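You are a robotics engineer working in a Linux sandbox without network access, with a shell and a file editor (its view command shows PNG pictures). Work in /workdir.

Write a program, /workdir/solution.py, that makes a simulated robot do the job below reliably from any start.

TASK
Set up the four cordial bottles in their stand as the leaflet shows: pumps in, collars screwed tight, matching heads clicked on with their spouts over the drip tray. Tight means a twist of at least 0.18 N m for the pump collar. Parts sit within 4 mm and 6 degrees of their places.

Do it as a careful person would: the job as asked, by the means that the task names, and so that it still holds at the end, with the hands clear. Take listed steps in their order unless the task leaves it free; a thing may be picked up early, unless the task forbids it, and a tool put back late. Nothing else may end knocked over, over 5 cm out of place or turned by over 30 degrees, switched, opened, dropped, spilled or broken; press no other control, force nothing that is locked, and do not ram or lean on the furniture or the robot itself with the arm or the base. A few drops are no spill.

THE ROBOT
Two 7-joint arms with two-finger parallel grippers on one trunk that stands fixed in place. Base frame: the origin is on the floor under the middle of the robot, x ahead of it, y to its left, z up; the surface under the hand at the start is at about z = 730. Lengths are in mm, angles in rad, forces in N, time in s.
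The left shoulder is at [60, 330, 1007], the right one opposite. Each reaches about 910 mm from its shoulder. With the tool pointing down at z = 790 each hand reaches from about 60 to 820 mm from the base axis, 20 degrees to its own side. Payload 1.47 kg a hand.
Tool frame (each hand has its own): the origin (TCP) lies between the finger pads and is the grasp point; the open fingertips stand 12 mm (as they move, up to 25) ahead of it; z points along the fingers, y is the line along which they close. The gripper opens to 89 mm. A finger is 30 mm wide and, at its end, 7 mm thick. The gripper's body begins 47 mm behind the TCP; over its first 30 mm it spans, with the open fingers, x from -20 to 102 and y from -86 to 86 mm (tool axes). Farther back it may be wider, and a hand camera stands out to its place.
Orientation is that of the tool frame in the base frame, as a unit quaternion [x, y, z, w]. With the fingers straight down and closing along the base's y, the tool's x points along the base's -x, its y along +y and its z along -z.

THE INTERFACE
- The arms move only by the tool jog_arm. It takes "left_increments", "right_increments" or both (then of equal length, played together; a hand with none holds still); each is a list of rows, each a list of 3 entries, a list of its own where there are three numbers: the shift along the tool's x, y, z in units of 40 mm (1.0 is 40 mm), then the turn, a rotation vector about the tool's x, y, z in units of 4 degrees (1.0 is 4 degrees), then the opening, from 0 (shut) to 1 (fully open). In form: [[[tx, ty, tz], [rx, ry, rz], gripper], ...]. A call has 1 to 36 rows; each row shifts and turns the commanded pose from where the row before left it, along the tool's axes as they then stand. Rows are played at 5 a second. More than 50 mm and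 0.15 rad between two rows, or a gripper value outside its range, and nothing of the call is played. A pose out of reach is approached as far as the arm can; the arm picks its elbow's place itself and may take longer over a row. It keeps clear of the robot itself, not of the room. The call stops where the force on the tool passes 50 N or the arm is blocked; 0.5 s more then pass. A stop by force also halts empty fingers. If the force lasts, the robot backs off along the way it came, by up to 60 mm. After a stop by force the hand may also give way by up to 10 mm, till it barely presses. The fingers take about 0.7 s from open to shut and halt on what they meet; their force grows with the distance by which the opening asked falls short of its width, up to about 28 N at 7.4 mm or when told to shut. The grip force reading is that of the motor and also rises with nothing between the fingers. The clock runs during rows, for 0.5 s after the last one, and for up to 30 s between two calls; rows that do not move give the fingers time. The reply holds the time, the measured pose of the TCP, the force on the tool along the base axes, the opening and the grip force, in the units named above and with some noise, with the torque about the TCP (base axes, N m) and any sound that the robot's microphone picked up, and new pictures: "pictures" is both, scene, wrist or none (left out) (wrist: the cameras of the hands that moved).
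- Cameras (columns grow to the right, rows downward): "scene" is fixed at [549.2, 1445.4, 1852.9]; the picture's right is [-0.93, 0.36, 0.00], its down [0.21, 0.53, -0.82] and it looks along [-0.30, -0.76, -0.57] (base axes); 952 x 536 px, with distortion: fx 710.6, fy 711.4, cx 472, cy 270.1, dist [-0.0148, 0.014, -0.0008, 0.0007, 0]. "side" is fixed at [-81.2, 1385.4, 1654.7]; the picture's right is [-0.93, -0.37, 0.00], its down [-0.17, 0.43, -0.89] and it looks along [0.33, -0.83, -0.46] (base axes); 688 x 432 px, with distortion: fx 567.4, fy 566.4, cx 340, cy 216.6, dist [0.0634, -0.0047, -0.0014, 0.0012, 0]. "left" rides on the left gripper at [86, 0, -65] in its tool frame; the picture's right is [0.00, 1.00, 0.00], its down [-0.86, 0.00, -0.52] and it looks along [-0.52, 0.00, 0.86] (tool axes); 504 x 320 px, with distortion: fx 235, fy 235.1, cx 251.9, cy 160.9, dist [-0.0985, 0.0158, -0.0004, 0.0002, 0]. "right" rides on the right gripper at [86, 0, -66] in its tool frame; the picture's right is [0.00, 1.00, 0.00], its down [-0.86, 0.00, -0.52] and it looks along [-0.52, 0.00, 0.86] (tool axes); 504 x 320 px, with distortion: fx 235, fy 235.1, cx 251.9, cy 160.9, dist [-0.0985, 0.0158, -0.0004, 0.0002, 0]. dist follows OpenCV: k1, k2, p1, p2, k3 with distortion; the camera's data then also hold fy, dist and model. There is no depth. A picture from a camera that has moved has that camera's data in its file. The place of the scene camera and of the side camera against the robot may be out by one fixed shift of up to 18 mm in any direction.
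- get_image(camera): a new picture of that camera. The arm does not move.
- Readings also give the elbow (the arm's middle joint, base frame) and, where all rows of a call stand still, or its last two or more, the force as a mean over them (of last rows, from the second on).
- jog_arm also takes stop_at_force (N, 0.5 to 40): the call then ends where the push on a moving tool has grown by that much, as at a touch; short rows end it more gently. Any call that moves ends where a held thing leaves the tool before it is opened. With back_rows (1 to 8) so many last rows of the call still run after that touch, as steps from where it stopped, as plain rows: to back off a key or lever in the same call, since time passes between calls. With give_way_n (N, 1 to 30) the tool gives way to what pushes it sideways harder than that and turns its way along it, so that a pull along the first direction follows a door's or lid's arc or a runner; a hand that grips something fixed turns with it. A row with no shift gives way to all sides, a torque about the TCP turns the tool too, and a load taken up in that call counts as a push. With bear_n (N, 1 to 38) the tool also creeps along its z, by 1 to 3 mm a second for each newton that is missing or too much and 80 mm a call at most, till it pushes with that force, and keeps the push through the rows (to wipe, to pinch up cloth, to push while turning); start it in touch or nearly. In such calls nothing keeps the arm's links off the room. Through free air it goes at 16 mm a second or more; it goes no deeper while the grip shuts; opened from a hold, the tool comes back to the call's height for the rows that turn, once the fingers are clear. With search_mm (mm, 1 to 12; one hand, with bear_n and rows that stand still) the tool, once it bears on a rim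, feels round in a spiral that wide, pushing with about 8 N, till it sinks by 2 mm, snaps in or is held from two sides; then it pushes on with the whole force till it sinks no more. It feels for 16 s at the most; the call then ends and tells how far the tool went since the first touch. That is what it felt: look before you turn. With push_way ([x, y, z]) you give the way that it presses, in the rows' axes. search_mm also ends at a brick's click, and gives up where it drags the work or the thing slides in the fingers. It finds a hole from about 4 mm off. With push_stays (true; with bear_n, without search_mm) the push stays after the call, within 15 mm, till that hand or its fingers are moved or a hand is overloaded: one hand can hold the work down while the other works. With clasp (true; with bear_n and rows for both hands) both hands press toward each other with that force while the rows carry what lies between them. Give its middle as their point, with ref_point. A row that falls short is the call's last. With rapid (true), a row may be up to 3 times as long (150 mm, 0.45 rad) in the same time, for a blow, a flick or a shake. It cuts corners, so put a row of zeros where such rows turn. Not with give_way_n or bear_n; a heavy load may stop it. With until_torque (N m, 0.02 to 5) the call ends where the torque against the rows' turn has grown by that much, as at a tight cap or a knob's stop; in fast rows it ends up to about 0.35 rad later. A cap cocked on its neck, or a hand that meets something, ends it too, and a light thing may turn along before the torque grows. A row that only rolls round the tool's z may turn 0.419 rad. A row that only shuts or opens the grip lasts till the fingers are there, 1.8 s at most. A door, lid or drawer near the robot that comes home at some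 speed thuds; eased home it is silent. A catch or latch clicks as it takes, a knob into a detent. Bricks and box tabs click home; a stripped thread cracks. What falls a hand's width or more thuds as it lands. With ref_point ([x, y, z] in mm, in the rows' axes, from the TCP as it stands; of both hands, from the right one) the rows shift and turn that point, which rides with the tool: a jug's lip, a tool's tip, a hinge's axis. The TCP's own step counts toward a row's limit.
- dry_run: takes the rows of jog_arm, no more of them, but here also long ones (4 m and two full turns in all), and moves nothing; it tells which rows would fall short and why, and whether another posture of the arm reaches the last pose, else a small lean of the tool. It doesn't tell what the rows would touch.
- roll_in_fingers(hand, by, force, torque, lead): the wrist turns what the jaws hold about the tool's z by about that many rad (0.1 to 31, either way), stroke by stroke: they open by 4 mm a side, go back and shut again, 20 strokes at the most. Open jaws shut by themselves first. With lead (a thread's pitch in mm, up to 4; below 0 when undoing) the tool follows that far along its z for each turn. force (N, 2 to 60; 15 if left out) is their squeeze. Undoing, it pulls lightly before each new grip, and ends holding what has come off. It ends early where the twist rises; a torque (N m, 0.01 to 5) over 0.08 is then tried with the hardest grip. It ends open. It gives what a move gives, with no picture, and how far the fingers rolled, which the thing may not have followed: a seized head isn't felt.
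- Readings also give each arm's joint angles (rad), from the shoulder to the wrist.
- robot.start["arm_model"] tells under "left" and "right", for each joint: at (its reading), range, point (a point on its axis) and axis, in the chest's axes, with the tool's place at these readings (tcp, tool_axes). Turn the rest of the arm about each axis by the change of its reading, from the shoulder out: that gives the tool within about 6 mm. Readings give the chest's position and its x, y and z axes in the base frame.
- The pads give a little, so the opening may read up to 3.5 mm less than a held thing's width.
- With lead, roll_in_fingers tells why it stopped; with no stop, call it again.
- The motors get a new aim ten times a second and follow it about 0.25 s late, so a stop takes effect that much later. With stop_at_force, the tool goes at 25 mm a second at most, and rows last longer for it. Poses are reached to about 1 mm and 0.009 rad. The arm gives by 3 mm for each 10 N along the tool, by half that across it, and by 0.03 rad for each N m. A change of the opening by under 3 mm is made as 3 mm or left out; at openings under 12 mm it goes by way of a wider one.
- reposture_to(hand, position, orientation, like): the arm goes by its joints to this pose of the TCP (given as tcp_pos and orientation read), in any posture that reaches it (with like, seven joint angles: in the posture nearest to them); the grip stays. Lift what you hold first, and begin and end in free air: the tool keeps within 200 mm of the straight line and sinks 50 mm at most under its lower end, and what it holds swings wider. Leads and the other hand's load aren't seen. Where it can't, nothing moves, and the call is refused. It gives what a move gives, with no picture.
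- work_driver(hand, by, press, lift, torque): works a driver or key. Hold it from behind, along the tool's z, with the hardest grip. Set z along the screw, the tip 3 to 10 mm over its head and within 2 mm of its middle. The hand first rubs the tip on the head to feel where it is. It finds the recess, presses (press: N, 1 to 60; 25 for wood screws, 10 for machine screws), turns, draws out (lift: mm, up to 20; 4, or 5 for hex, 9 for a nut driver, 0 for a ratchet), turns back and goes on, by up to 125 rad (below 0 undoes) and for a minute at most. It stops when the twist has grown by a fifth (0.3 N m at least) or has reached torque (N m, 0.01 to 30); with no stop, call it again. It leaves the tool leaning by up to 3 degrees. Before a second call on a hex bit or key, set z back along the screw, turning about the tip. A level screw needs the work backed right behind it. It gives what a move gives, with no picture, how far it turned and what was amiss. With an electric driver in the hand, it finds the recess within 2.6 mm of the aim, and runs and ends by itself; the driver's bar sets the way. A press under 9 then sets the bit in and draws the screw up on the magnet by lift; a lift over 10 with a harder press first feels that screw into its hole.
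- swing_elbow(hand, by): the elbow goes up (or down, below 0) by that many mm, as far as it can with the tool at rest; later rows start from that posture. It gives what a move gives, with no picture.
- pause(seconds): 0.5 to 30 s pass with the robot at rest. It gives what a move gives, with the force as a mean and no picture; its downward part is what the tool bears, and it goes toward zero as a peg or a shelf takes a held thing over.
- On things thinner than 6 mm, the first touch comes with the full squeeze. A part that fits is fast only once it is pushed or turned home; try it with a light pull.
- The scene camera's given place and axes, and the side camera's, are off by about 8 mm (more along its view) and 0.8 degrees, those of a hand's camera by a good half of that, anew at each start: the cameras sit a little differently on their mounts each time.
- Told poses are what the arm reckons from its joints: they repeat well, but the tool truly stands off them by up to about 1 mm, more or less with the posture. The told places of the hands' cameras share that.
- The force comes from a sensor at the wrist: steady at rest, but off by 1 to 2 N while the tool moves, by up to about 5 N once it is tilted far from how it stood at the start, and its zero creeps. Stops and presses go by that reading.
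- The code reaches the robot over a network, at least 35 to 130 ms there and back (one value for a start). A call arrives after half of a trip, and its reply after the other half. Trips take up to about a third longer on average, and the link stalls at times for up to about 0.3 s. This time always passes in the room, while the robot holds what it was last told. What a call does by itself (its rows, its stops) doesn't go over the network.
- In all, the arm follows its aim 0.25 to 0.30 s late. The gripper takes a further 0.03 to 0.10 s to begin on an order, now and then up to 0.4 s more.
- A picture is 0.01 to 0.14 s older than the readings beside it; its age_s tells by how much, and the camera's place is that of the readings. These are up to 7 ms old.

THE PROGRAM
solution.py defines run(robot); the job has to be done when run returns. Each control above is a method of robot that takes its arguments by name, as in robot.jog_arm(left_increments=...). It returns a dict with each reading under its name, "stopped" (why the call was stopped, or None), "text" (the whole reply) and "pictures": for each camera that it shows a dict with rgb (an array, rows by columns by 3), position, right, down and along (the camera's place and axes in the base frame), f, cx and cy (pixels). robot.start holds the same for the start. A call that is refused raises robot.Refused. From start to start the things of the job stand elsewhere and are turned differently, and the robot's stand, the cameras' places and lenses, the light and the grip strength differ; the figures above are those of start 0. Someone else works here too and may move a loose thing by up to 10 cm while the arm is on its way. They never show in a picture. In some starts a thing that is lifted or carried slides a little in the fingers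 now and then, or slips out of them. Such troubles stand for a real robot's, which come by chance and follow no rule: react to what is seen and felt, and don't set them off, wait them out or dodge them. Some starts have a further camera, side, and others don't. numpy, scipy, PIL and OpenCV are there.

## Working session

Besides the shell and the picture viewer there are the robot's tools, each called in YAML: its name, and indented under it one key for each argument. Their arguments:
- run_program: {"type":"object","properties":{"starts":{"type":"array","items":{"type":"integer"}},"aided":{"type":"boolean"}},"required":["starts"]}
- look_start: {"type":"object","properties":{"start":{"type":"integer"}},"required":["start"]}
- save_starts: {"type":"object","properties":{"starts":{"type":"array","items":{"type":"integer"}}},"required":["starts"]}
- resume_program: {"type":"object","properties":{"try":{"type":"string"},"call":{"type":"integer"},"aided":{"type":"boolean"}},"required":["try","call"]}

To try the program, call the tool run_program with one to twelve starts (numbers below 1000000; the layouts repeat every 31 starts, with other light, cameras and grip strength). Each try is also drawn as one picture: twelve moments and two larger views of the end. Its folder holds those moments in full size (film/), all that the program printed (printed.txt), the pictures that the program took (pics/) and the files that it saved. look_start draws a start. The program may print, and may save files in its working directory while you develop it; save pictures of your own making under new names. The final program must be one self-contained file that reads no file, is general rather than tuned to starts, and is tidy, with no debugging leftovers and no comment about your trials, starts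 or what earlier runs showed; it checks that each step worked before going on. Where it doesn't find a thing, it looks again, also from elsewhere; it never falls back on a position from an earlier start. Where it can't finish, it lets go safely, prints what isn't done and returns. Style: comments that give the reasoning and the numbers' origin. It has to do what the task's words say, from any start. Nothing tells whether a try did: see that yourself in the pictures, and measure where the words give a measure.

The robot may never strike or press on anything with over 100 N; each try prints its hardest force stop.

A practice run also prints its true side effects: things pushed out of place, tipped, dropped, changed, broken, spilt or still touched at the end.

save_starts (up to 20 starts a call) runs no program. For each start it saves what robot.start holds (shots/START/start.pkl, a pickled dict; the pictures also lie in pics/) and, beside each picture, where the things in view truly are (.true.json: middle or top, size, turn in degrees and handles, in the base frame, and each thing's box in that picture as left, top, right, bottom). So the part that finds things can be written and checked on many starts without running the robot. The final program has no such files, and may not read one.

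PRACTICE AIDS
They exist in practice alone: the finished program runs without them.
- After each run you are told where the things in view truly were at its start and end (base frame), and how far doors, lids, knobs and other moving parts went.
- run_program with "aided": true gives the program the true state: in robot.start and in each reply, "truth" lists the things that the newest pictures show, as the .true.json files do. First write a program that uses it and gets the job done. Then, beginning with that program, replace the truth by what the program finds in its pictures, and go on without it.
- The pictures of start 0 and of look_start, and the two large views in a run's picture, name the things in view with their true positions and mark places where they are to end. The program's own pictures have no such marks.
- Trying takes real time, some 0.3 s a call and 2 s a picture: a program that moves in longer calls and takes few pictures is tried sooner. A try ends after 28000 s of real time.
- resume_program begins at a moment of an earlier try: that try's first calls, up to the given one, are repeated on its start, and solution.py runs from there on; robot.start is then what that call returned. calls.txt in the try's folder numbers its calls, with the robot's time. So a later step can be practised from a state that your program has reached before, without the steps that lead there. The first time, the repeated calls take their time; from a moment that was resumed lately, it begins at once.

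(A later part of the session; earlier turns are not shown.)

```bash
cd /workdir && cat src/p3_arm.py
```

```text
# ---------------------------------------------------------------- the arms

OPEN, EMPTY = 89.0, 3.0     # the full opening, and less than the thinnest part's width
TOUCH = 6                   # N; the reading is off by up to 2 while the arm moves


class Mishap(Exception):
    """A step did not go as expected. After a new look round it can be tried again."""


class Refusal(Mishap):
    """The robot would not make a move."""


class Arm:
    def __init__(self, robot, readings, side):
        self.robot, self.readings, self.side = robot, readings, side
        model = robot.start["arm_model"][side]
        chest = shift(*readings["chest position"])
        chest[:3, :3] = np.transpose(readings["chest axes"])
        self.zero, self.limits = np.array(model["at"]), np.array(model["range"])
        self.pivots = apply(chest, np.array(model["point"]))
        self.axes = model["axis"] / norm(model["axis"])[:, None] @ chest[:3, :3].T
        self.tool = chest @ shift(*model["tcp"])
        self.tool[:3, :3] @= Rotation.from_matrix(np.transpose(model["tool_axes"])).as_matrix()
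        self.opening = OPEN                 # as last asked for
        self.load = self.grasp = None       # the held thing, and how it was taken
        self.hold = None                    # its pose in the tool frame
        self.mount = self.gain = None       # the camera's pose there, and its white balance

    @property
    def pose(self):
        pose = shift(*self.read("tcp_pos"))
        pose[:3, :3] = Rotation.from_quat(self.read("orientation")).as_matrix()
        return pose

    @property
    def width(self):
        return float(self.read("gripper_width"))

    def read(self, name):
        return np.array(self.readings[f"{self.side}_{name}"])

    def call(self, control, **arguments):
        try:
            reply = getattr(self.robot, control)(**arguments)
        except self.robot.Refused as refusal:
            raise Refusal(f"the {self.side} arm refused a move: {refusal}") from refusal
        self.readings.update(reply)
        if self.load and (self.width < EMPTY or "left the tool" in (reply["stopped"] or "")):
            lost, self.load.pose, self.load = self.load.name, None, None
            raise Mishap(f"the {lost} has slipped out of the fingers")
        if self.load:
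            self.load.pose = self.pose @ self.hold
        return reply

    def jog(self, pose, pace=0.1, **options):
        """A straight line, turning by `pace` rad a row at most. It is reckoned from the measured
        pose, so a move that goes on the way the last one went also takes out the joints' slack."""
        move = to_step(inv(self.pose) @ pose)
        count = int(max(norm(move[:3]) / 20, norm(move[3:]) / pace)) + 1
        step, twist = move[:3] / count, move[3:] / count
        rows = [[(Rotation.from_rotvec(-twist * done).apply(step) / 40).tolist(),
                 (np.degrees(twist) / 4).tolist(), self.opening / OPEN] for done in range(count)]
        return self.call("jog_arm", **{f"{self.side}_increments": rows}, **options)

    def grip(self, opening):
        self.opening = min(float(opening), OPEN)
        self.jog(self.pose)

    def swing(self, pose, joints, splits=3):
        """Go by the joints. The robot refuses a swing that tips a load on the way;
        its two halves tip it less, and a short piece can be jogged."""
        try:
            reply = self.call("reposture_to", hand=self.side, position=pose[:3, 3].tolist(),
                              orientation=Rotation.from_matrix(pose[:3, :3]).as_quat().tolist(),
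                              like=joints.tolist()) if splits >= 0 else self.jog(pose)
        except Refusal:
            if splits < 0:
                raise
            middle = (self.read("joint angles") + joints) / 2
            self.swing(self.forward(middle[None])[0][0], middle, splits - 1)
            return self.swing(pose, joints, splits - 1)
        if reply["stopped"]:
            raise Mishap(f"the {self.side} arm was stopped on its way: {reply['stopped']}")

    def snapshot(self):
        """A picture, and the hand as it stood then."""
        return self.jog(self.pose, pictures="wrist")["pictures"][self.side], self.hand()

    def hand(self):
        return Thing("hand", hand_shape(round(self.width)), pose=self.pose)

    def forward(self, joints):
        """For rows of joint angles the tool's pose, and each joint's point and axis."""
        pose, pivots, axes = np.tile(np.eye(4), (len(joints), 1, 1)), [], []
        for angle, pivot, axis in zip((joints - self.zero).T[..., None, None], self.pivots, self.axes):
            pivots.append(apply(pose, pivot[None])[:, 0])
            axes.append(pose[:, :3, :3] @ axis)
            twist = np.zeros((4, 4))
            twist[:3] = np.c_[np.cross(np.eye(3), axis), np.cross(pivot, axis)]
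            pose = pose @ (np.eye(4) + np.sin(angle) * twist + (1 - np.cos(angle)) * (twist @ twist))
        return pose @ self.tool, np.stack(pivots, 1), np.stack(axes, 1)

    def solve(self, poses, margin=1.0):
        """Joint angles for the poses, and which are in reach with a margin for corrections.
        The third joint stays at zero: that keeps the elbow high and away from the trunk."""
        poses = np.array(poses)
        joints = np.tile([0, 0.1, 0, 1.5, 0, 1.2, 0.0], (len(poses), 1))
        wanted = poses[:, :3, 3] - 200 * poses[:, :3, 2] - self.pivots[0]
        now = self.forward(joints[:1])[0][0, :3, 3] - self.pivots[0]
        joints[:, 0] = (np.arctan2(wanted[:, 1], wanted[:, 0]) - np.arctan2(now[1], now[0])) * self.axes[0, 2]
        free = [0, 1, 3, 4, 5]
        for _ in range(16):
            tool, pivots, axes = self.forward(joints)
            slope = np.dstack([np.cross(axes, tool[:, None, :3, 3] - pivots) / 300,
                               np.cross(axes, tool[:, None, :3, 2])])[:, free]
            miss = np.hstack([(poses - tool)[:, :3, 3] / 300, (poses - tool)[:, :3, 2]])
            step = np.linalg.solve(slope @ np.swapaxes(slope, 1, 2) + 1e-3 * np.eye(5), slope @ miss[..., None])
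            joints[:, free] += np.clip(step[..., 0], -0.3, 0.3)
        joints[:, 6] = np.arctan2((np.cross(tool[:, :3, 0], poses[:, :3, 0]) * axes[:, 6]).sum(1),
                                  (tool[:, :3, 0] * poses[:, :3, 0]).sum(1))
        stretch = norm(pivots[:, 5] - pivots[:, 0])
        slack = norm(pivots[:, 3] - pivots[:, 0]) + norm(pivots[:, 5] - pivots[:, 3]) - stretch
        spare = np.minimum(joints - self.limits[:, 0], self.limits[:, 1] - joints).min(1)
        # Neither at a joint's end, nor stretched out straight, nor folded against the robot.
        return joints, (norm(miss) < 1e-3) & (spare > 0.15 * margin) & (slack > 8 * margin) \
            & (stretch > 215 + 15 * margin) & (pivots[:, 5, 0] > 170 + 20 * margin)


# ---------------------------------------------------------------- the scene

COLOURS = ("teal", "green", "red", "yellow")    # the leaflet's order: mint, lime, cherry, lemon
# Things agree with their pictures by 0.35 to 0.7, in glare or shadow by 0.25. The best
# look-alike on the whole table stays under 0.25, the best at a given place under 0.15.
SEEN, FAINT, THERE = 0.28, 0.22, 0.19


def tool_at(x, y, z, yaw, lean=0.0):
    """A tool pose; with a lean above zero the fingers point away from the camera's side."""
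    return shift(x, y, z) @ turn("z", yaw) @ turn("y", -lean) @ DOWN


# Poses above everything on the table that show all of it in reach, from three sides.
LOOKOUTS = {"left": [(400, 120, 1080, 0, -10), (500, 230, 1070, 270), (480, 200, 1080, 90),
                     (400, 420, 1090, 345, -10)],
            "right": [(480, -130, 1060, 270), (480, -180, 1060, 90), (480, -450, 1050, 90),
                      (540, -330, 1050, 30, -10), (400, -420, 1070, 15, -12)]}


class Scene:
    """What is known of the table, and moving and looking about in it."""

    def __init__(self, robot):
        readings = dict(robot.start)
        self.arms = [Arm(robot, readings, side) for side in ("left", "right")]
        self.stand, self.rack = Thing("stand", STAND, "brown"), Thing("pump rack", RACK, "edge")
        self.bottles = {c: Thing(f"{c} bottle", BOTTLE, c) for c in COLOURS}
        self.pumps = [Thing("pump", PUMP, "white") for _ in COLOURS]
        self.collars = [Thing("collar", COLLAR, "black") for _ in COLOURS]
        self.heads = {c: Thing(f"{c} head", HEAD, c) for c in COLOURS}
        self.leaflet = Thing("leaflet", LEAFLET, "white")
        self.things = [self.stand, self.rack, self.leaflet,
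                       *self.bottles.values(), *self.pumps, *self.heads.values(), *self.collars]

    def other_arm(self, arm):
        return self.arms[arm is self.arms[0]]

    def holder(self, thing):
        return next((arm for arm in self.arms if arm.load is thing), None)

    def known(self, *but):
        return [thing for thing in self.things if thing.pose is not None and thing not in but]

    def riders(self, thing):
        return [rider for rider in self.known() if rider.base is thing]

    def move(self, thing, pose):
        """Note a thing's new pose; what sits on it goes along."""
        for rider in self.riders(thing):
            rider.pose = pose @ inv(thing.pose) @ rider.pose
        thing.pose = pose

    # ---- keeping clear

    def obstacles(self, arm):
        return self.known(arm.load) + [self.other_arm(arm).hand()]

    @staticmethod
    def gaps(points, obstacles, far=40.0):
        """For each row of points, its least distance to the obstacles, up to `far`."""
        flat = points.reshape(-1, 3)
        least, low, high = np.full(len(flat), far), flat.min(0) - far, flat.max(0) + far
        for thing in obstacles:
            corners = apply(thing.pose, thing.shape.points)
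            if (corners.min(0) < high).all() and (corners.max(0) > low).all():
                local = apply(inv(thing.pose), flat)
                near = ((local > thing.shape.low - far) & (local < thing.shape.high + far)).all(1)
                least[near] = np.minimum(least[near], thing.shape.gap(local[near]))
        return least.reshape(points.shape[:-1]).min(-1)

    def clearance(self, arm, joints, width, obstacles):
        """The room round the hand and the forearm (55 thick from its middle) in these
        postures. The mats' height is known well, so the fingertips may come closer to it.
        Far to the side of the things there may be a wall."""
        tool, pivots, _ = arm.forward(joints)
        hand = apply(tool, hand_shape(round(width)).skin)
        forearm = np.hstack([np.linspace(pivots[:, 3], pivots[:, 5], 8, axis=1), pivots[:, 5:],
                             apply(tool, np.array([(0, 0, -200), (0, 0, -245)]))])
        sides = [-350, 350] + [thing.middle[1] for thing in self.known()]
        return np.min([self.gaps(hand, obstacles), 4 * (hand[..., 2].min(1) - MAT - 2),
                       self.gaps(forearm, obstacles, 95.0) - 55, forearm[..., 2].min(1) - MAT - 55,
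                       forearm[..., 1].min(1) - min(sides) + 150, max(sides) + 150 - forearm[..., 1].max(1)], 0)

    def room(self, arm, joints):
        """The room round the arm as it is now, and round its load."""
        obstacles = self.obstacles(arm)
        room = self.clearance(arm, joints, arm.width, obstacles)
        if arm.load:
            load = apply(arm.forward(joints)[0] @ arm.hold, arm.load.shape.skin)
            room = np.min([room, self.gaps(load, obstacles), load[..., 2].min(1) - MAT], 0)
        return room

    @staticmethod
    def hidden(point, eyes, obstacles):
        return np.max([thing.nearness(point, eyes, 3) for thing in obstacles], 0) > 1

    def route(self, arm, target, cramped):
        """Postures to swing through, if any. Swings keep 15 mm clear, except near the two ends,
        and going sideways low down costs extra, since things there may have been moved."""
        poses = [target]
        for end in (arm.pose, target):
            inward = (arm.pivots[0] - end[:3, 3]) * (1, 1, 0)
            poses += [raised(raised(end, back, inward / norm(inward)), rise) for back in (0, 60, 130)
                      for rise in np.unique(np.clip(1100 - end[2, 3], 0, (60, 100, 130, 170, 220)))]
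            if cramped:
                poses += [raised(end, far, -end[:3, 2]) for far in (30, 80)]
                poses += [shift(*aside) @ end for far, rise in ((30, 30), (70, 10), (70, 70))
                          for aside in ring(far, rise)[::4]]
        joints, reached = arm.solve(poses, 0.3)
        if not reached[0]:
            raise Mishap(f"a pose is out of the {arm.side} arm's reach")
        nodes = np.vstack([arm.read("joint angles"), joints[reached]])
        marks = hand_shape(round(arm.width)).points[::40]
        if arm.load:
            marks = np.vstack([marks, apply(arm.hold, arm.load.shape.points[::20])])

        def trail(a, b, count):
            return apply(arm.forward(np.linspace(nodes[a], nodes[b], count))[0], marks)

        def cost(a, b):
            points = trail(a, b, 9)
            sideways = norm(np.diff(points[..., :2], axis=0)).mean(1)
            low = ramp(points[..., 2].min(1), 930, 860)
            return 40 + 30 * abs(nodes[a] - nodes[b]).max() + norm(np.diff(points, axis=0)).mean(1).sum() \
                + 1.5 * sideways @ (low[1:] + low[:-1])

        def free(a, b):
            length = norm(np.diff(trail(a, b, 9), axis=0)).max(1).sum()
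            gone = np.linspace(0, length, int(length / 12) + 3)
            needed = np.minimum(15, np.minimum(spare[a] + 0.1 * gone, spare[b] + 0.1 * gone[::-1]))
            return (self.room(arm, np.linspace(nodes[a], nodes[b], len(gone))) > needed).all()

        spare = np.r_[np.minimum(self.room(arm, nodes[:2]) - 3, 6), np.full(len(nodes), 7 if cramped else 15)]
        queue, closed = [(0.0, [0])], set()
        while queue:
            spent, path = heapq.heappop(queue)
            if path[-1] in closed or len(path) > 1 and not free(*path[-2:]):
                continue
            if path[-1] == 1:
                return list(nodes[path])
            closed.add(path[-1])
            for node in set(range(len(nodes))) - closed:
                heapq.heappush(queue, (spent + cost(path[-1], node), path + [node]))
        return []

    def travel(self, arm, target):
        """On a wide swing the robot may choose another posture than the one that was checked.
        So the swings are cut short, and the way is planned anew if that happens all the same."""
        for _ in range(4):
            path = self.route(arm, target, False) or self.route(arm, target, True)
            if not path:
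                break
            steps = np.vstack([np.linspace(a, b, int(abs(a - b)[1:6].max() / 0.8) + 2)[1:]
                               for a, b in itertools.pairwise(path)])
            for pose, joints in zip(arm.forward(steps)[0], steps[:-1]):
                arm.swing(pose, joints)
                if abs(arm.read("joint angles") - joints).max() > 0.5:
                    break
            else:
                return arm.swing(target, steps[-1])
        arm.jog(raised(arm.pose, 30), stop_at_force=TOUCH)      # higher up it may find one next time
        raise Mishap(f"the {arm.side} arm has no free way")

    def park(self, arm):
        """Wait at the last lookout, on the arm's own side."""
        home = tool_at(*LOOKOUTS[arm.side][-1])
        if norm(arm.pose[:3, 3] - home[:3, 3]) > 10:
            self.travel(arm, home)

    # ---- looking

    def view(self, arm, pressed=False):
        """A new view. What the hand holds is checked in it, and then masked out."""
        picture, hand = arm.snapshot()
        view = View(picture, hand.pose @ arm.mount, [hand], arm.gain)
        if arm.load:
            self.check_hold(arm, view, pressed)
            view = View(picture, view.pose, [hand, arm.load], arm.gain)
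        return view

    def check_hold(self, arm, view, pressed):
        """Between flat pads a part mostly stays as it is. It may also slide and, once it has been
        `pressed` on something, swivel. The greater the change, the clearer the picture has to be."""
        part = arm.load
        frame, others = part.pose @ arm.grasp.frame, self.obstacles(arm)

        def changed(x, z, swivel=0):
            return shift(*arm.pose[:3, :3] @ (x, 0, z)) @ frame @ turn("y", swivel) @ inv(arm.grasp.frame)

        slides = [(0, z) for z in (3, -3, 6, -6, 9, -9, 13, 18)] + [(x, 0) for x in (3, -3, 6, -6)]
        cases = [(doubt, (1, 0.2, 0, 0, 0, 0.02), pose)
                 for doubt, pose in zip((0, 0.05), (part.pose, *spun(part, [view], 40)))]
        cases += [(0.03 + 0.01 * abs(x) + 0.006 * abs(z), (0.7, 0.2, 0.7, 0, 0, 0.02), changed(x, z))
                  for x, z in slides]
        cases += [(0.15, (2, 0.2, 2, 0, 0.1, 0.1), changed(0, z, swivel))
                  for z in (0, -5) for swivel in (0, -12, 12) if pressed]
        best, score = part, 0.2
        for doubt, sigma, pose in cases:
            if score + doubt < 0.65:        # no picture matches better than that
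                guess = fitted(part.at(pose), [view], frame, sigma, others, 4 * max(sigma[0], 1))
                if (merit := matched(guess, [view], others) - doubt) > score:
                    best, score = guess, merit
        dev_hold(arm, view, part, best, others)  #DEV
        part.pose, arm.hold = best.pose, inv(arm.pose) @ best.pose

    def look_at(self, arm, point, like, apart, pressed):
        """A view of a point of the things `apart`, with the hand turned as nearly as it can be like
        the given pose. The load stays above all that is in the stand, which may have been moved."""
        turns = [shift(*-like[:3, 3]) @ like]
        turns += [tool_at(0, 0, 0, yaw, lean) for yaw in range(0, 360, 30) for lean in (0, -30)]
        options = list(itertools.product(turns, range(140, 400, 30)))
        poses = np.array([shift(*point) @ turned_by @ shift(*-(arm.mount @ (0, -0.2 * far, far, 1))[:3])
                          for turned_by, far in options])
        joints, reached = arm.solve(poses)
        eyes = (poses @ arm.mount)[:, :3, 3]
        cost = np.array([far + 100 * norm(to_step(inv(like) @ turned_by)[3:]) for turned_by, far in options])
        cost += 300 * (self.hidden(point, eyes, self.known(arm.load, *apart)) | (eyes[:, 2] < point[2] + 100))
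        top = max(2 * thing.middle[2] - thing.lowest for thing in [self.stand] + self.riders(self.stand))
        cost += 300 * (apply(poses @ arm.hold, arm.load.shape.points)[..., 2].min(1) < top + 3)
        cost[~reached | (self.room(arm, joints) < 15)] = np.inf
        if cost.min() == np.inf:
            raise Mishap(f"the {arm.side} hand finds no place to look from")
        self.travel(arm, poses[cost.argmin()])
        return self.view(arm, pressed)

    def tour(self, arm):
        """Views from the arm's lookouts. The first tour also calibrates the camera,
        for which the fingers are shown at several openings."""
        shots, widths = [], []
        for lookout, opening in zip(LOOKOUTS[arm.side], (20, 50, OPEN, OPEN, OPEN)):
            self.travel(arm, tool_at(*lookout))
            if not arm.load:
                arm.grip(opening)
            picture, hand = arm.snapshot()
            shots.append((picture, [hand, arm.load.at(arm.load.pose)] if arm.load else [hand]))
            widths.append(arm.width)

        def views():
            return [View(picture, near[0].pose @ arm.mount, near, arm.gain) for picture, near in shots]

        if arm.mount is None:
            camera = shift(*picture["position"])
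            camera[:3, :3] = Rotation.from_matrix(
                np.transpose([picture[axis] for axis in ("right", "down", "along")])).as_matrix()
            arm.mount = inv(hand.pose) @ camera
            arm.gain = white_balance(views())
            arm.mount = calibrate([View(shot[0], arm.mount, [], arm.gain) for shot in shots], widths, arm.mount)
        return views()

    def look_further(self, views):
        """Views from four more places, chosen to show what the things have hidden of the table."""
        points = np.insert(GRID[15:160:6, 35:-40:6], 2, MAT + 10, -1).reshape(-1, 3)

        def shown(camera, points):      # in the picture, ahead of the fingers and not far off
            x, y, z = apply(inv(camera), points).T
            return (abs(x) < 0.9 * z) & (-0.6 * z < y) & (y < 0) & (z < 520) \
                & ~self.hidden(camera[:3, 3], points, self.known())

        count, more = np.sum([shown(view.pose, points) for view in views], 0), []
        points, count = points[count < 2], count[count < 2]
        for arm in self.arms:
            poses = np.array([tool_at(x, arm.pivots[0, 1] + y, 1040, yaw, -10) for x in (380, 520, 660)
                              for y in (-200, 0, 200) for yaw in range(0, 360, 60)])
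            joints, reached = arm.solve(poses)
            poses = poses[reached & (self.room(arm, joints) > 30)]
            shows = np.array([shown(pose @ arm.mount, points) for pose in poses])
            for _ in range(min(len(poses), 2)):
                best = np.argmax(shows @ 0.3 ** count * np.random.uniform(0.5, 1, len(poses)))  # anew each time
                count += shows[best]
                self.travel(arm, poses[best])
                more.append(self.view(arm))
            self.park(arm)
        return more

    def survey(self):
        """Look over the whole table, check each thing's place and search for the missing."""
        first = self.stand.pose is None
        self.park(self.arms[1])
        tours = {arm: self.tour(arm) for arm in self.arms}
        views = sum(tours.values(), [])
        for things in [self.things[:2], self.things[:2], self.things] if first else []:
            self.take_stock(things, views)
            for arm, tour in tours.items() if self.known(self.leaflet) else ():
                arm.mount = true_up(tour, self.known(self.leaflet), arm.mount)
        self.take_stock(self.things, views)
        if len(self.known()) < len(self.things):
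            views += self.look_further(views)
            self.take_stock(self.things, views, FAINT)      # a close look comes before any grasp
        return views

    def take_stock(self, things, views, least=SEEN):
        self.check_places(things, views)
        for thing in things:
            if thing.pose is None:
                self.find(thing, views, least)

    def check_places(self, things, views):
        for thing in things:
            loose = thing.base is not self.stand and not self.holder(thing)
            if thing.pose is not None and loose and not self.refit(thing, views, close=False):
                if len(RESTS[thing.shape]) > 1:
                    thing.pose = thing.base = None
                elif not self.find(thing, views) and thing is self.stand:
                    raise Mishap("the stand is not to be seen")

    def appraise(self, thing, start, views, close):
        """Fit a thing and what sits on it, from the pose `start` on; gives (agreement, pose).
        Close views come from one side only, so they must be clear to change how a part lies."""
        riders = self.riders(thing)
        others = self.known(thing, *riders, *(arm.load for arm in self.arms))

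        def group(pose):
            return [thing.at(pose)] + [rider.at(pose @ inv(thing.pose) @ rider.pose) for rider in riders]

        def slid(sigma, reach, pose=start):
            sights = [(view, group(pose)) for view in views]
            return fit(sights, shift(*thing.at(pose).middle), sigma, others, reach) @ pose

        def judged(measure, pose):
            moved = group(pose)
            return measure(moved, views, others + moved)

        if thing.base:      # it has a mm or two of play
            cases = [(doubt, slid((1.5, 1.5, 0, 0, 0, 0.03), 4, pose))
                     for doubt, pose in zip((0, 0.06), (start, *spun(thing, views)))]
        elif len(RESTS[thing.shape]) == 1:      # a wide search can slip along a thing whose ends don't show
            cases = [(doubt, slid((10, 10, 0, 0, 0, 0.1), reach)) for doubt, reach in ((0, 2), (0.02, 8), (0.06, 20))]
        else:               # close up, glare can bleach out a colour; a collar's two ends look much the same
            cases = [(doubt, slid((15, 15, 0, 0, 0, 0.3), reach)) for doubt, reach in ((0, 8), (0.03, 2)) if close]
            cases.append((0.1, settle(thing.at(start), views, others).pose))
            if close and thing.shape is COLLAR:
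                upset = thing.at(start @ shift(z=COLLAR.high[2]) @ turn("y", 180))
                cases.append((0.06, settle(upset, views, others).pose))
            if start is thing.pose and max(judged(matched, pose) for _, pose in cases) < 0.5:
                # A shadow may have drawn the fit aside, so it is also begun from all round.
                cases += [(0.14, settle(thing.at(shift(*aside) @ start), views, others, 8 if close else 2).pose)
                          for aside in ring(5, 0)[::5]]
        _, pose = max(cases, key=lambda case: len(cases) > 1 and judged(matched, case[1]) - case[0])
        if close: dev_fit("refit", thing, thing.at(pose), judged(agreement, pose), views, others)  #DEV
        return judged(agreement, pose), pose

    def refit(self, thing, views, close=True):
        """Correct a thing's pose, if the views bear out that it is about there."""
        score, pose = self.appraise(thing, thing.pose, views, close)
        if there := score > (THERE if close else SEEN):
            self.move(thing, pose)
        return there

    def find(self, thing, views, least=SEEN):
        """Search the rack, then the table and, for what may have fallen, the stand."""
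        riders = self.riders(thing)
        others = self.known(thing, *riders)
        twins = [other.middle for other in others if other.shape is thing.shape]

        def best(found):
            return max(((score, pose) for score, pose in found
                        if all(norm(thing.at(pose).middle - twin) > 22 for twin in twins)),
                       key=lambda item: item[0], default=(0, shift()))

        score, pose = best([])
        if thing.shape is PUMP and self.rack.pose is not None:
            slots = [thing.at(self.rack.pose @ shift(x, 0, 8)) for x in SLOT_X]
            if (found := best((agreement(slot, views, others), slot.pose) for slot in slots))[0] > SEEN:
                (score, pose), thing.base = found, self.rack
        wanted = 4 if thing.shape is COLLAR else 1
        doubt = 0.1 * (thing.shape is PUMP)     # a mat's edge can pass for a lying pump
        for lifts in ([0], [TRAY - 3, POCKET_RIM - 3]) if len(RESTS[thing.shape]) > 1 else ([0],):
            if score <= SEEN:
                starts = [start for lift in lifts for start in search(thing, riders, views, others, wanted, lift)]
                found = (self.appraise(thing, start, views, False) for start in starts)
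                score, pose = best([(score, pose)] + [(merit - doubt, place) for merit, place in found])
        if score > least:
            self.move(thing, pose)
        return score > least
```

```bash
cd /workdir && cat src/p4_hands.py
```

```text
# ---------------------------------------------------------------- grasping

# The tool's pose in the part's frame; `frame` has y across the pads and z along the part.
Grasp = collections.namedtuple("Grasp", "cost width pose frame by_foot")
# The tool's pose on a part, and the direction that it comes from and leaves in.
Stance = collections.namedtuple("Stance", "cost arm grasp tool way", defaults=[None] * 4)
NO_STANCE = Stance(np.inf)

# Bands that the pads can take: frame, width, lower and upper end, turns of the hand.
# Parts that lie the wrong way up are taken by the foot, which leaves their top to the other hand.
FOOT = turn("y", 180)
BANDS = {BOTTLE: [(shift(), 52, 85, 114, [0]), (shift(), 52, 62, 91, [0])],
         PUMP: [(shift(), 15, 127, 142, [0]), (FOOT, 16.6, -117, -88, [0])],
         COLLAR: [(shift(), 35.6, 5, 19, [0]), (FOOT, 35.6, -8, 0, [0])],
         HEAD: [(shift(), 25.6, 11, 25, range(10, 360, 20)), (FOOT, 21.5, -7, 0, range(0, 360, 30))],
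         STAND: [(shift(y=POCKET_Y), 16, 40, 56, [90, 270]),        # the wall between two pockets, or an end
                 *((shift(x, POCKET_Y), 79, 30, 56, [0, 180]) for x in (-130, 130))],
         RACK: [(shift(), 30, 112, 130, [0])]}
ALIKE = {BOTTLE: 90, PUMP: 20, COLLAR: 15, HEAD: 360, STAND: 360, RACK: 180}    # turns that change nothing
DEPTH = {BOTTLE: 40, PUMP: 122, COLLAR: 48, HEAD: 11}       # from first overlap to the seat
GAPE = 16           # how much wider than a part the fingers open
HOVER = 65


def cheapest(stances):
    return min(stances, key=lambda stance: stance.cost, default=NO_STANCE)


@functools.lru_cache(None)
def grasps(shape):
    """Ways to hold a shape, plainest first. The hand may lean about the line that it closes
    along, or stand back; the pads' lowest corner never passes the band's lower end."""
    found = []
    for rank, (origin, width, low, high, spins) in enumerate(BANDS[shape]):
        by_foot, half = origin is FOOT, (high - low) / 2
        for spin, lean, back in itertools.product(spins, (0, -15, 15, -30, 30, -45, -60, -75, -90),
                                                  (0,) if by_foot else (0, 3, 6)):
            sine, cosine = np.sin(np.radians(lean)), np.cos(np.radians(lean))
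            x = (14.6 - half) * sine        # a pad is 29.2 wide and ends 1.4 short of the tip
            height = low + max(half, half * cosine + (14.6 - abs(x)) * abs(sine))
            frame = origin @ shift(z=height) @ turn("z", spin)
            pose = frame @ tool_at(0, 0, 0, 0, lean) @ shift(-x, 0, 1.4 + half - back - tip_of(width))
            cost = max(lean / 3, -lean / 5) + 1.5 * back + 6 * rank + (shape is HEAD) * (spin % 180 - 90) ** 2 / 150
            in_pockets = shape is STAND and rank == 0       # which its model leaves out
            if in_pockets or hand_shape(round(width + 4)).gap(apply(inv(pose), shape.skin)).min() > 1:
                found.append(Grasp(cost, width, pose, frame, by_foot))
    return sorted(found, key=lambda grasp: grasp.cost)


class Hands(Scene):
    """Taking things, and bringing them into a hold that suits the place they go to."""

    def __init__(self, robot):
        super().__init__(robot)
        self.spots = []     # where parts have stood level, so that another can be set there
        self.failed = []    # tool poses at which a grasp came to nothing; others are preferred

    def stance(self, arm, grasp, part, pose, rise=HOVER, slanted=False, obstacles=None):
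        """The best way to have the hand on a part at that pose, with a straight way of
        `rise` to it: from above or, if it may be `slanted`, along the fingers."""
        if obstacles is None:
            obstacles = self.known(part)
        tools = [pose @ turn("z", spin) @ grasp.pose for spin in range(0, 360, ALIKE[part.shape])]
        options = [(tool, UP) for tool in tools if tool[2, 2] < 0.1]
        options += [(tool, -tool[:3, 2]) for tool in tools if slanted and -0.99 < tool[2, 2] < 0.1]
        if not options:
            return NO_STANCE
        poses = np.array([[raised(tool, h, way) for h in np.linspace(0, rise, 5)] for tool, way in options])
        joints, reached = arm.solve(poses.reshape(-1, 4, 4))
        joints = joints.reshape(-1, 5, 7)
        usable = np.flatnonzero(reached.reshape(-1, 5).all(1) & (np.ptp(joints[..., 6], axis=1) < 1))
        room = np.full(len(options), 12.0)
        for level in range(5):
            if len(usable):
                room[usable] = np.minimum(
                    room[usable], self.clearance(arm, joints[usable, level], min(grasp.width + GAPE, OPEN), obstacles))
                usable = usable[room[usable] > 2.5]
        top = part.at(pose).middle + 0.4 * part.shape.high[2] * max(pose[2, 2], 0) * UP
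        cost = (12 - room) ** 2 / 6 + 0.3 * abs(joints[:, 0, 6]) \
            + 10 * self.hidden(top, (poses[:, 3] @ arm.mount)[:, :3, 3], obstacles)
        for tool in self.failed:
            cost += 8 * ramp(norm((poses[:, 0] - tool) @ (40, 0, -40, 1)), 40, 0)
        return cheapest(Stance(cost[i], arm, grasp, *options[i]) for i in usable)

    def placing(self, arm, grasp, part, goal):
        return NO_STANCE if grasp.by_foot else self.stance(arm, grasp, part, goal, DEPTH[part.shape] + 25)

    def plan(self, part, pose, goal=None, detours=True, limit=np.inf):
        """How to take a part at that pose so that it gets to the goal most simply: straight
        there, or else by way of the table or of the other hand."""
        best = Stance(limit)
        seated = pose[2, 3] > MAT + 4 and tilt_of(pose) < 10
        rise = max(HOVER, seated * (DEPTH.get(part.shape, 0) + 15))
        for grasp, arm in itertools.product(grasps(part.shape), self.arms):
            if grasp.cost + 60 * grasp.by_foot >= best.cost:
                continue
            stance = self.stance(arm, grasp, part, pose, rise, not seated)
            cost = grasp.cost + stance.cost
            if goal is not None and cost < best.cost:
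                detour = 60 if grasp.by_foot else 20 if grasp.pose[2, 2] < -0.4 else np.inf
                cost += min(self.placing(arm, grasp, part, goal).cost, detour if detours else np.inf)
            if cost < best.cost:
                best = stance._replace(cost=cost)
        return best if best.arm else NO_STANCE

    def review(self, part, views):
        """Correct a loose part's pose from close views. It may have been moved between them, so
        the newest one has to bear it out by itself as well. But glare can hide it close up:
        if a look round has found it again just where it was missed, it is there."""
        if part.base:
            self.refit(part.base, views)
        before, group, others = part.middle, [part] + self.riders(part), self.known(*(arm.load for arm in self.arms))
        missed = not self.refit(part, views) or norm(part.middle - before) > 8 \
            or agreement(group, views[-1:], others) < agreement(group, views, others) / 2
        if missed and norm(part.missed_at - before) > 5:
            part.missed_at = before
            raise Mishap(f"the {part.name} is not where it was")

    def take(self, part, stance, review):
        """Close the fingers on a part, looking twice on the way. False if the part
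        turns out to lie so differently that the grasp has to be chosen anew."""
        _, arm, grasp, tool, way = stance
        planned, views = part.pose, []
        on_part = inv(planned) @ tool
        self.failed.append(tool)
        arm.grip(grasp.width + GAPE)
        self.travel(arm, raised(tool, HOVER, way))
        for height in (28, 0):
            views.append(self.view(arm))
            review(part, views)
            aim = part.pose @ on_part
            if norm(to_step(inv(tool) @ aim) * (1, 1, 1, 70, 70, 40)) > 8:
                arm.jog(raised(tool, HOVER, way))
                return False
            arm.jog(raised(aim, height, way), stop_at_force=TOUCH)
            if norm((arm.pose - raised(aim, height, way))[:3, 3]) > 3.5:
                arm.jog(raised(tool, HOVER, way))
                raise Mishap(f"the fingers met something on their way to the {part.name}")
        arm.grip(0)
        if abs(arm.width - grasp.width) > 3:
            arm.grip(0)         # the fingers start late now and then
        if abs(arm.width - grasp.width) > 3:
            arm.grip(max(arm.width, grasp.width) + GAPE)
            arm.jog(raised(aim, HOVER, way))
            raise Mishap(f"the fingers did not close on the {part.name}")
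        # The pads have centred and squared the part; in the other ways it is as last seen.
        arm.hold = from_step(to_step(inv(arm.pose) @ aim) * (1, 0, 1, 0, 1, 0)) @ inv(grasp.pose)
        arm.load, arm.grasp, part.base = part, grasp, None
        self.failed.pop()
        return True

    @staticmethod
    def let_go(arm, way=UP):
        """Open and draw back till the fingers are clear of the part; a bottle's top is up to 80 above them."""
        bottle, arm.load = arm.load and arm.load.shape is BOTTLE, None
        arm.grip(arm.grasp.width + GAPE)
        arm.jog(raised(arm.pose, 90 if bottle else 40, way))

    def slide(self, thing, goal):
        """Draw the stand, or the rack with its mat, a little way along the table."""
        for _ in range(3):
            around = self.known(thing, *self.riders(thing))
            stances = (self.stance(arm, grasp, thing, thing.pose) for grasp in grasps(thing.shape)
                       for arm in self.arms if self.stance(arm, grasp, thing, goal, obstacles=around).arm)
            stance = cheapest(itertools.islice((stance for stance in stances if stance.arm), 4))
            if stance.arm:
                self.park(self.other_arm(stance.arm))
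                if self.take(thing, stance, self.review):
                    stance.arm.load = None      # it is never lifted
                    stance.arm.jog(goal @ inv(thing.pose) @ stance.arm.pose, stop_at_force=20)
                    self.let_go(stance.arm)
                    self.move(thing, goal)
                    self.survey()
                    return

    def pick(self, part, goal):
        for _ in range(4):
            stance = self.plan(part, part.pose, goal)
            if not stance.arm:
                break
            arm = stance.arm
            self.park(self.other_arm(arm))
            if self.take(part, stance, self.review):
                part.lay, tool, width = part.pose, arm.pose, arm.width
                seated = part.pose[2, 3] > MAT + 4 and tilt_of(part.pose) < 10
                if abs(part.pose[2, :3]).max() > 0.999 and part.lowest < MAT + 2:
                    self.spots.append(np.r_[(part.pose @ (0, 0, part.shape.high[2] / 2, 1))[:2], part.lowest])
                if arm.jog(raised(arm.pose, max(HOVER, seated * (DEPTH[part.shape] + 15)), stance.way))["stopped"]:
                    raise Mishap(f"lifting the {part.name} failed")
                if abs(arm.width - width) > 1 and not seated:       # it hangs by an edge: back down with it
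                    arm.jog(tool, stop_at_force=TOUCH / 2)
                    self.let_go(arm, stance.way)
                    raise Mishap(f"the {part.name} has slid in the fingers")
                self.view(arm)
                return
        raise Mishap(f"no hand can get at the {part.name}")

    def set_down(self, arm, goal, more=()):
        """Stand the held part on a free spot, or a pump in the rack, or leave it at one of
        `more` poses, so that it can go to the goal from there."""
        part, best = arm.load, NO_STANCE
        if part.shape is PUMP and self.rack.pose is not None:
            base, rise, poses = self.rack, DEPTH[PUMP] + 25, [self.rack.pose @ shift(x, 0, 8) for x in SLOT_X]
        else:
            base, rise, poses = None, HOVER, [shift(*spot) @ turn("z", yaw_of(self.stand.pose) + yaw)
                                              for spot in self.spots for yaw in range(0, ALIKE[part.shape], 45)]
        poses = [pose for pose in poses if self.gaps(apply(pose, part.shape.skin)[None], self.known(part, base)) > 20]
        for pose in [*poses, *more]:
            if best.cost > 4:
                stance = self.stance(arm, arm.grasp, part, pose, rise)
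                if stance.cost < best.cost:
                    onward = min(self.plan(part, pose, goal, False, min(best.cost - stance.cost, 20)).cost, 50)
                    best = cheapest([best, stance._replace(cost=stance.cost + onward)])
        if not best.arm:
            raise Mishap(f"there is no place to set the {part.name} down")
        self.park(self.other_arm(arm))
        self.travel(arm, raised(best.tool, rise))
        self.view(arm)
        tool = best.tool @ inv(arm.grasp.pose) @ inv(arm.hold)
        arm.jog(raised(tool, rise - 20))
        arm.jog(raised(tool, -8), stop_at_force=TOUCH / 2)
        if arm.pose[2, 3] > tool[2, 3] + 15:
            arm.jog(raised(tool, rise))
            raise Mishap(f"something is in the way of setting the {part.name} down")
        self.let_go(arm)
        part.pose, part.base = best.tool @ inv(arm.grasp.pose), base

    def hand_over(self, giver, goal):
        """Hold the part out level between the two arms, for the other hand to take its top."""
        part, taker, best, offer = giver.load, self.other_arm(giver), NO_STANCE, None
        toward = turn("x", -90 if giver.side == "right" else 90)
        poses = np.array([shift(x, 0, 1040) @ toward @ turn("z", roll) @ inv(giver.hold)
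                          for x in (420, 500) for roll in range(0, 360, 30)])
        joints, reached = giver.solve(poses)
        for tool in poses[reached & (self.room(giver, joints) > 15)]:
            obstacles = self.known(part) + [giver.hand().at(tool)]
            for grasp in grasps(part.shape):
                if grasp.cost < min(best.cost, 10) and grasp.pose[2, 2] < -0.99:
                    stance = self.stance(taker, grasp, part, tool @ giver.hold, HOVER, True, obstacles)
                    if grasp.cost + stance.cost < best.cost:
                        best, offer = stance._replace(cost=grasp.cost + stance.cost), tool
        if not best.arm:
            raise Mishap(f"the hands cannot pass the {part.name}")

        def review(part, views):
            others = self.known(part) + [giver.hand()]
            seen = fitted(part, views, shift(*part.middle), [2] * 3 + [0.02] * 3, others)
            dev_fit("offer", part, seen, [agreement(seen, views, others)], views, others)  #DEV
            part.pose = seen.pose

        self.park(taker)
        self.travel(giver, offer)
        self.view(giver)
        if self.take(part, best._replace(way=-best.tool[:3, 2]), review):
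            self.let_go(giver, -giver.pose[:3, 2])
            self.park(giver)
            self.view(taker)

    def fetch(self, part, goal):
        """Get a part into a hand that can set it at the goal, and give the stance for that."""
        for _ in range(8):
            arm = self.holder(part)
            if arm is None:
                self.pick(part, goal)
            elif arm.grasp.by_foot:
                self.hand_over(arm, goal)
            else:
                stance = self.placing(arm, arm.grasp._replace(pose=inv(arm.hold)), part, goal)
                if stance.arm:
                    return stance
                self.set_down(arm, goal)
        raise Mishap(f"the {part.name} could not be got into a good hold")
```

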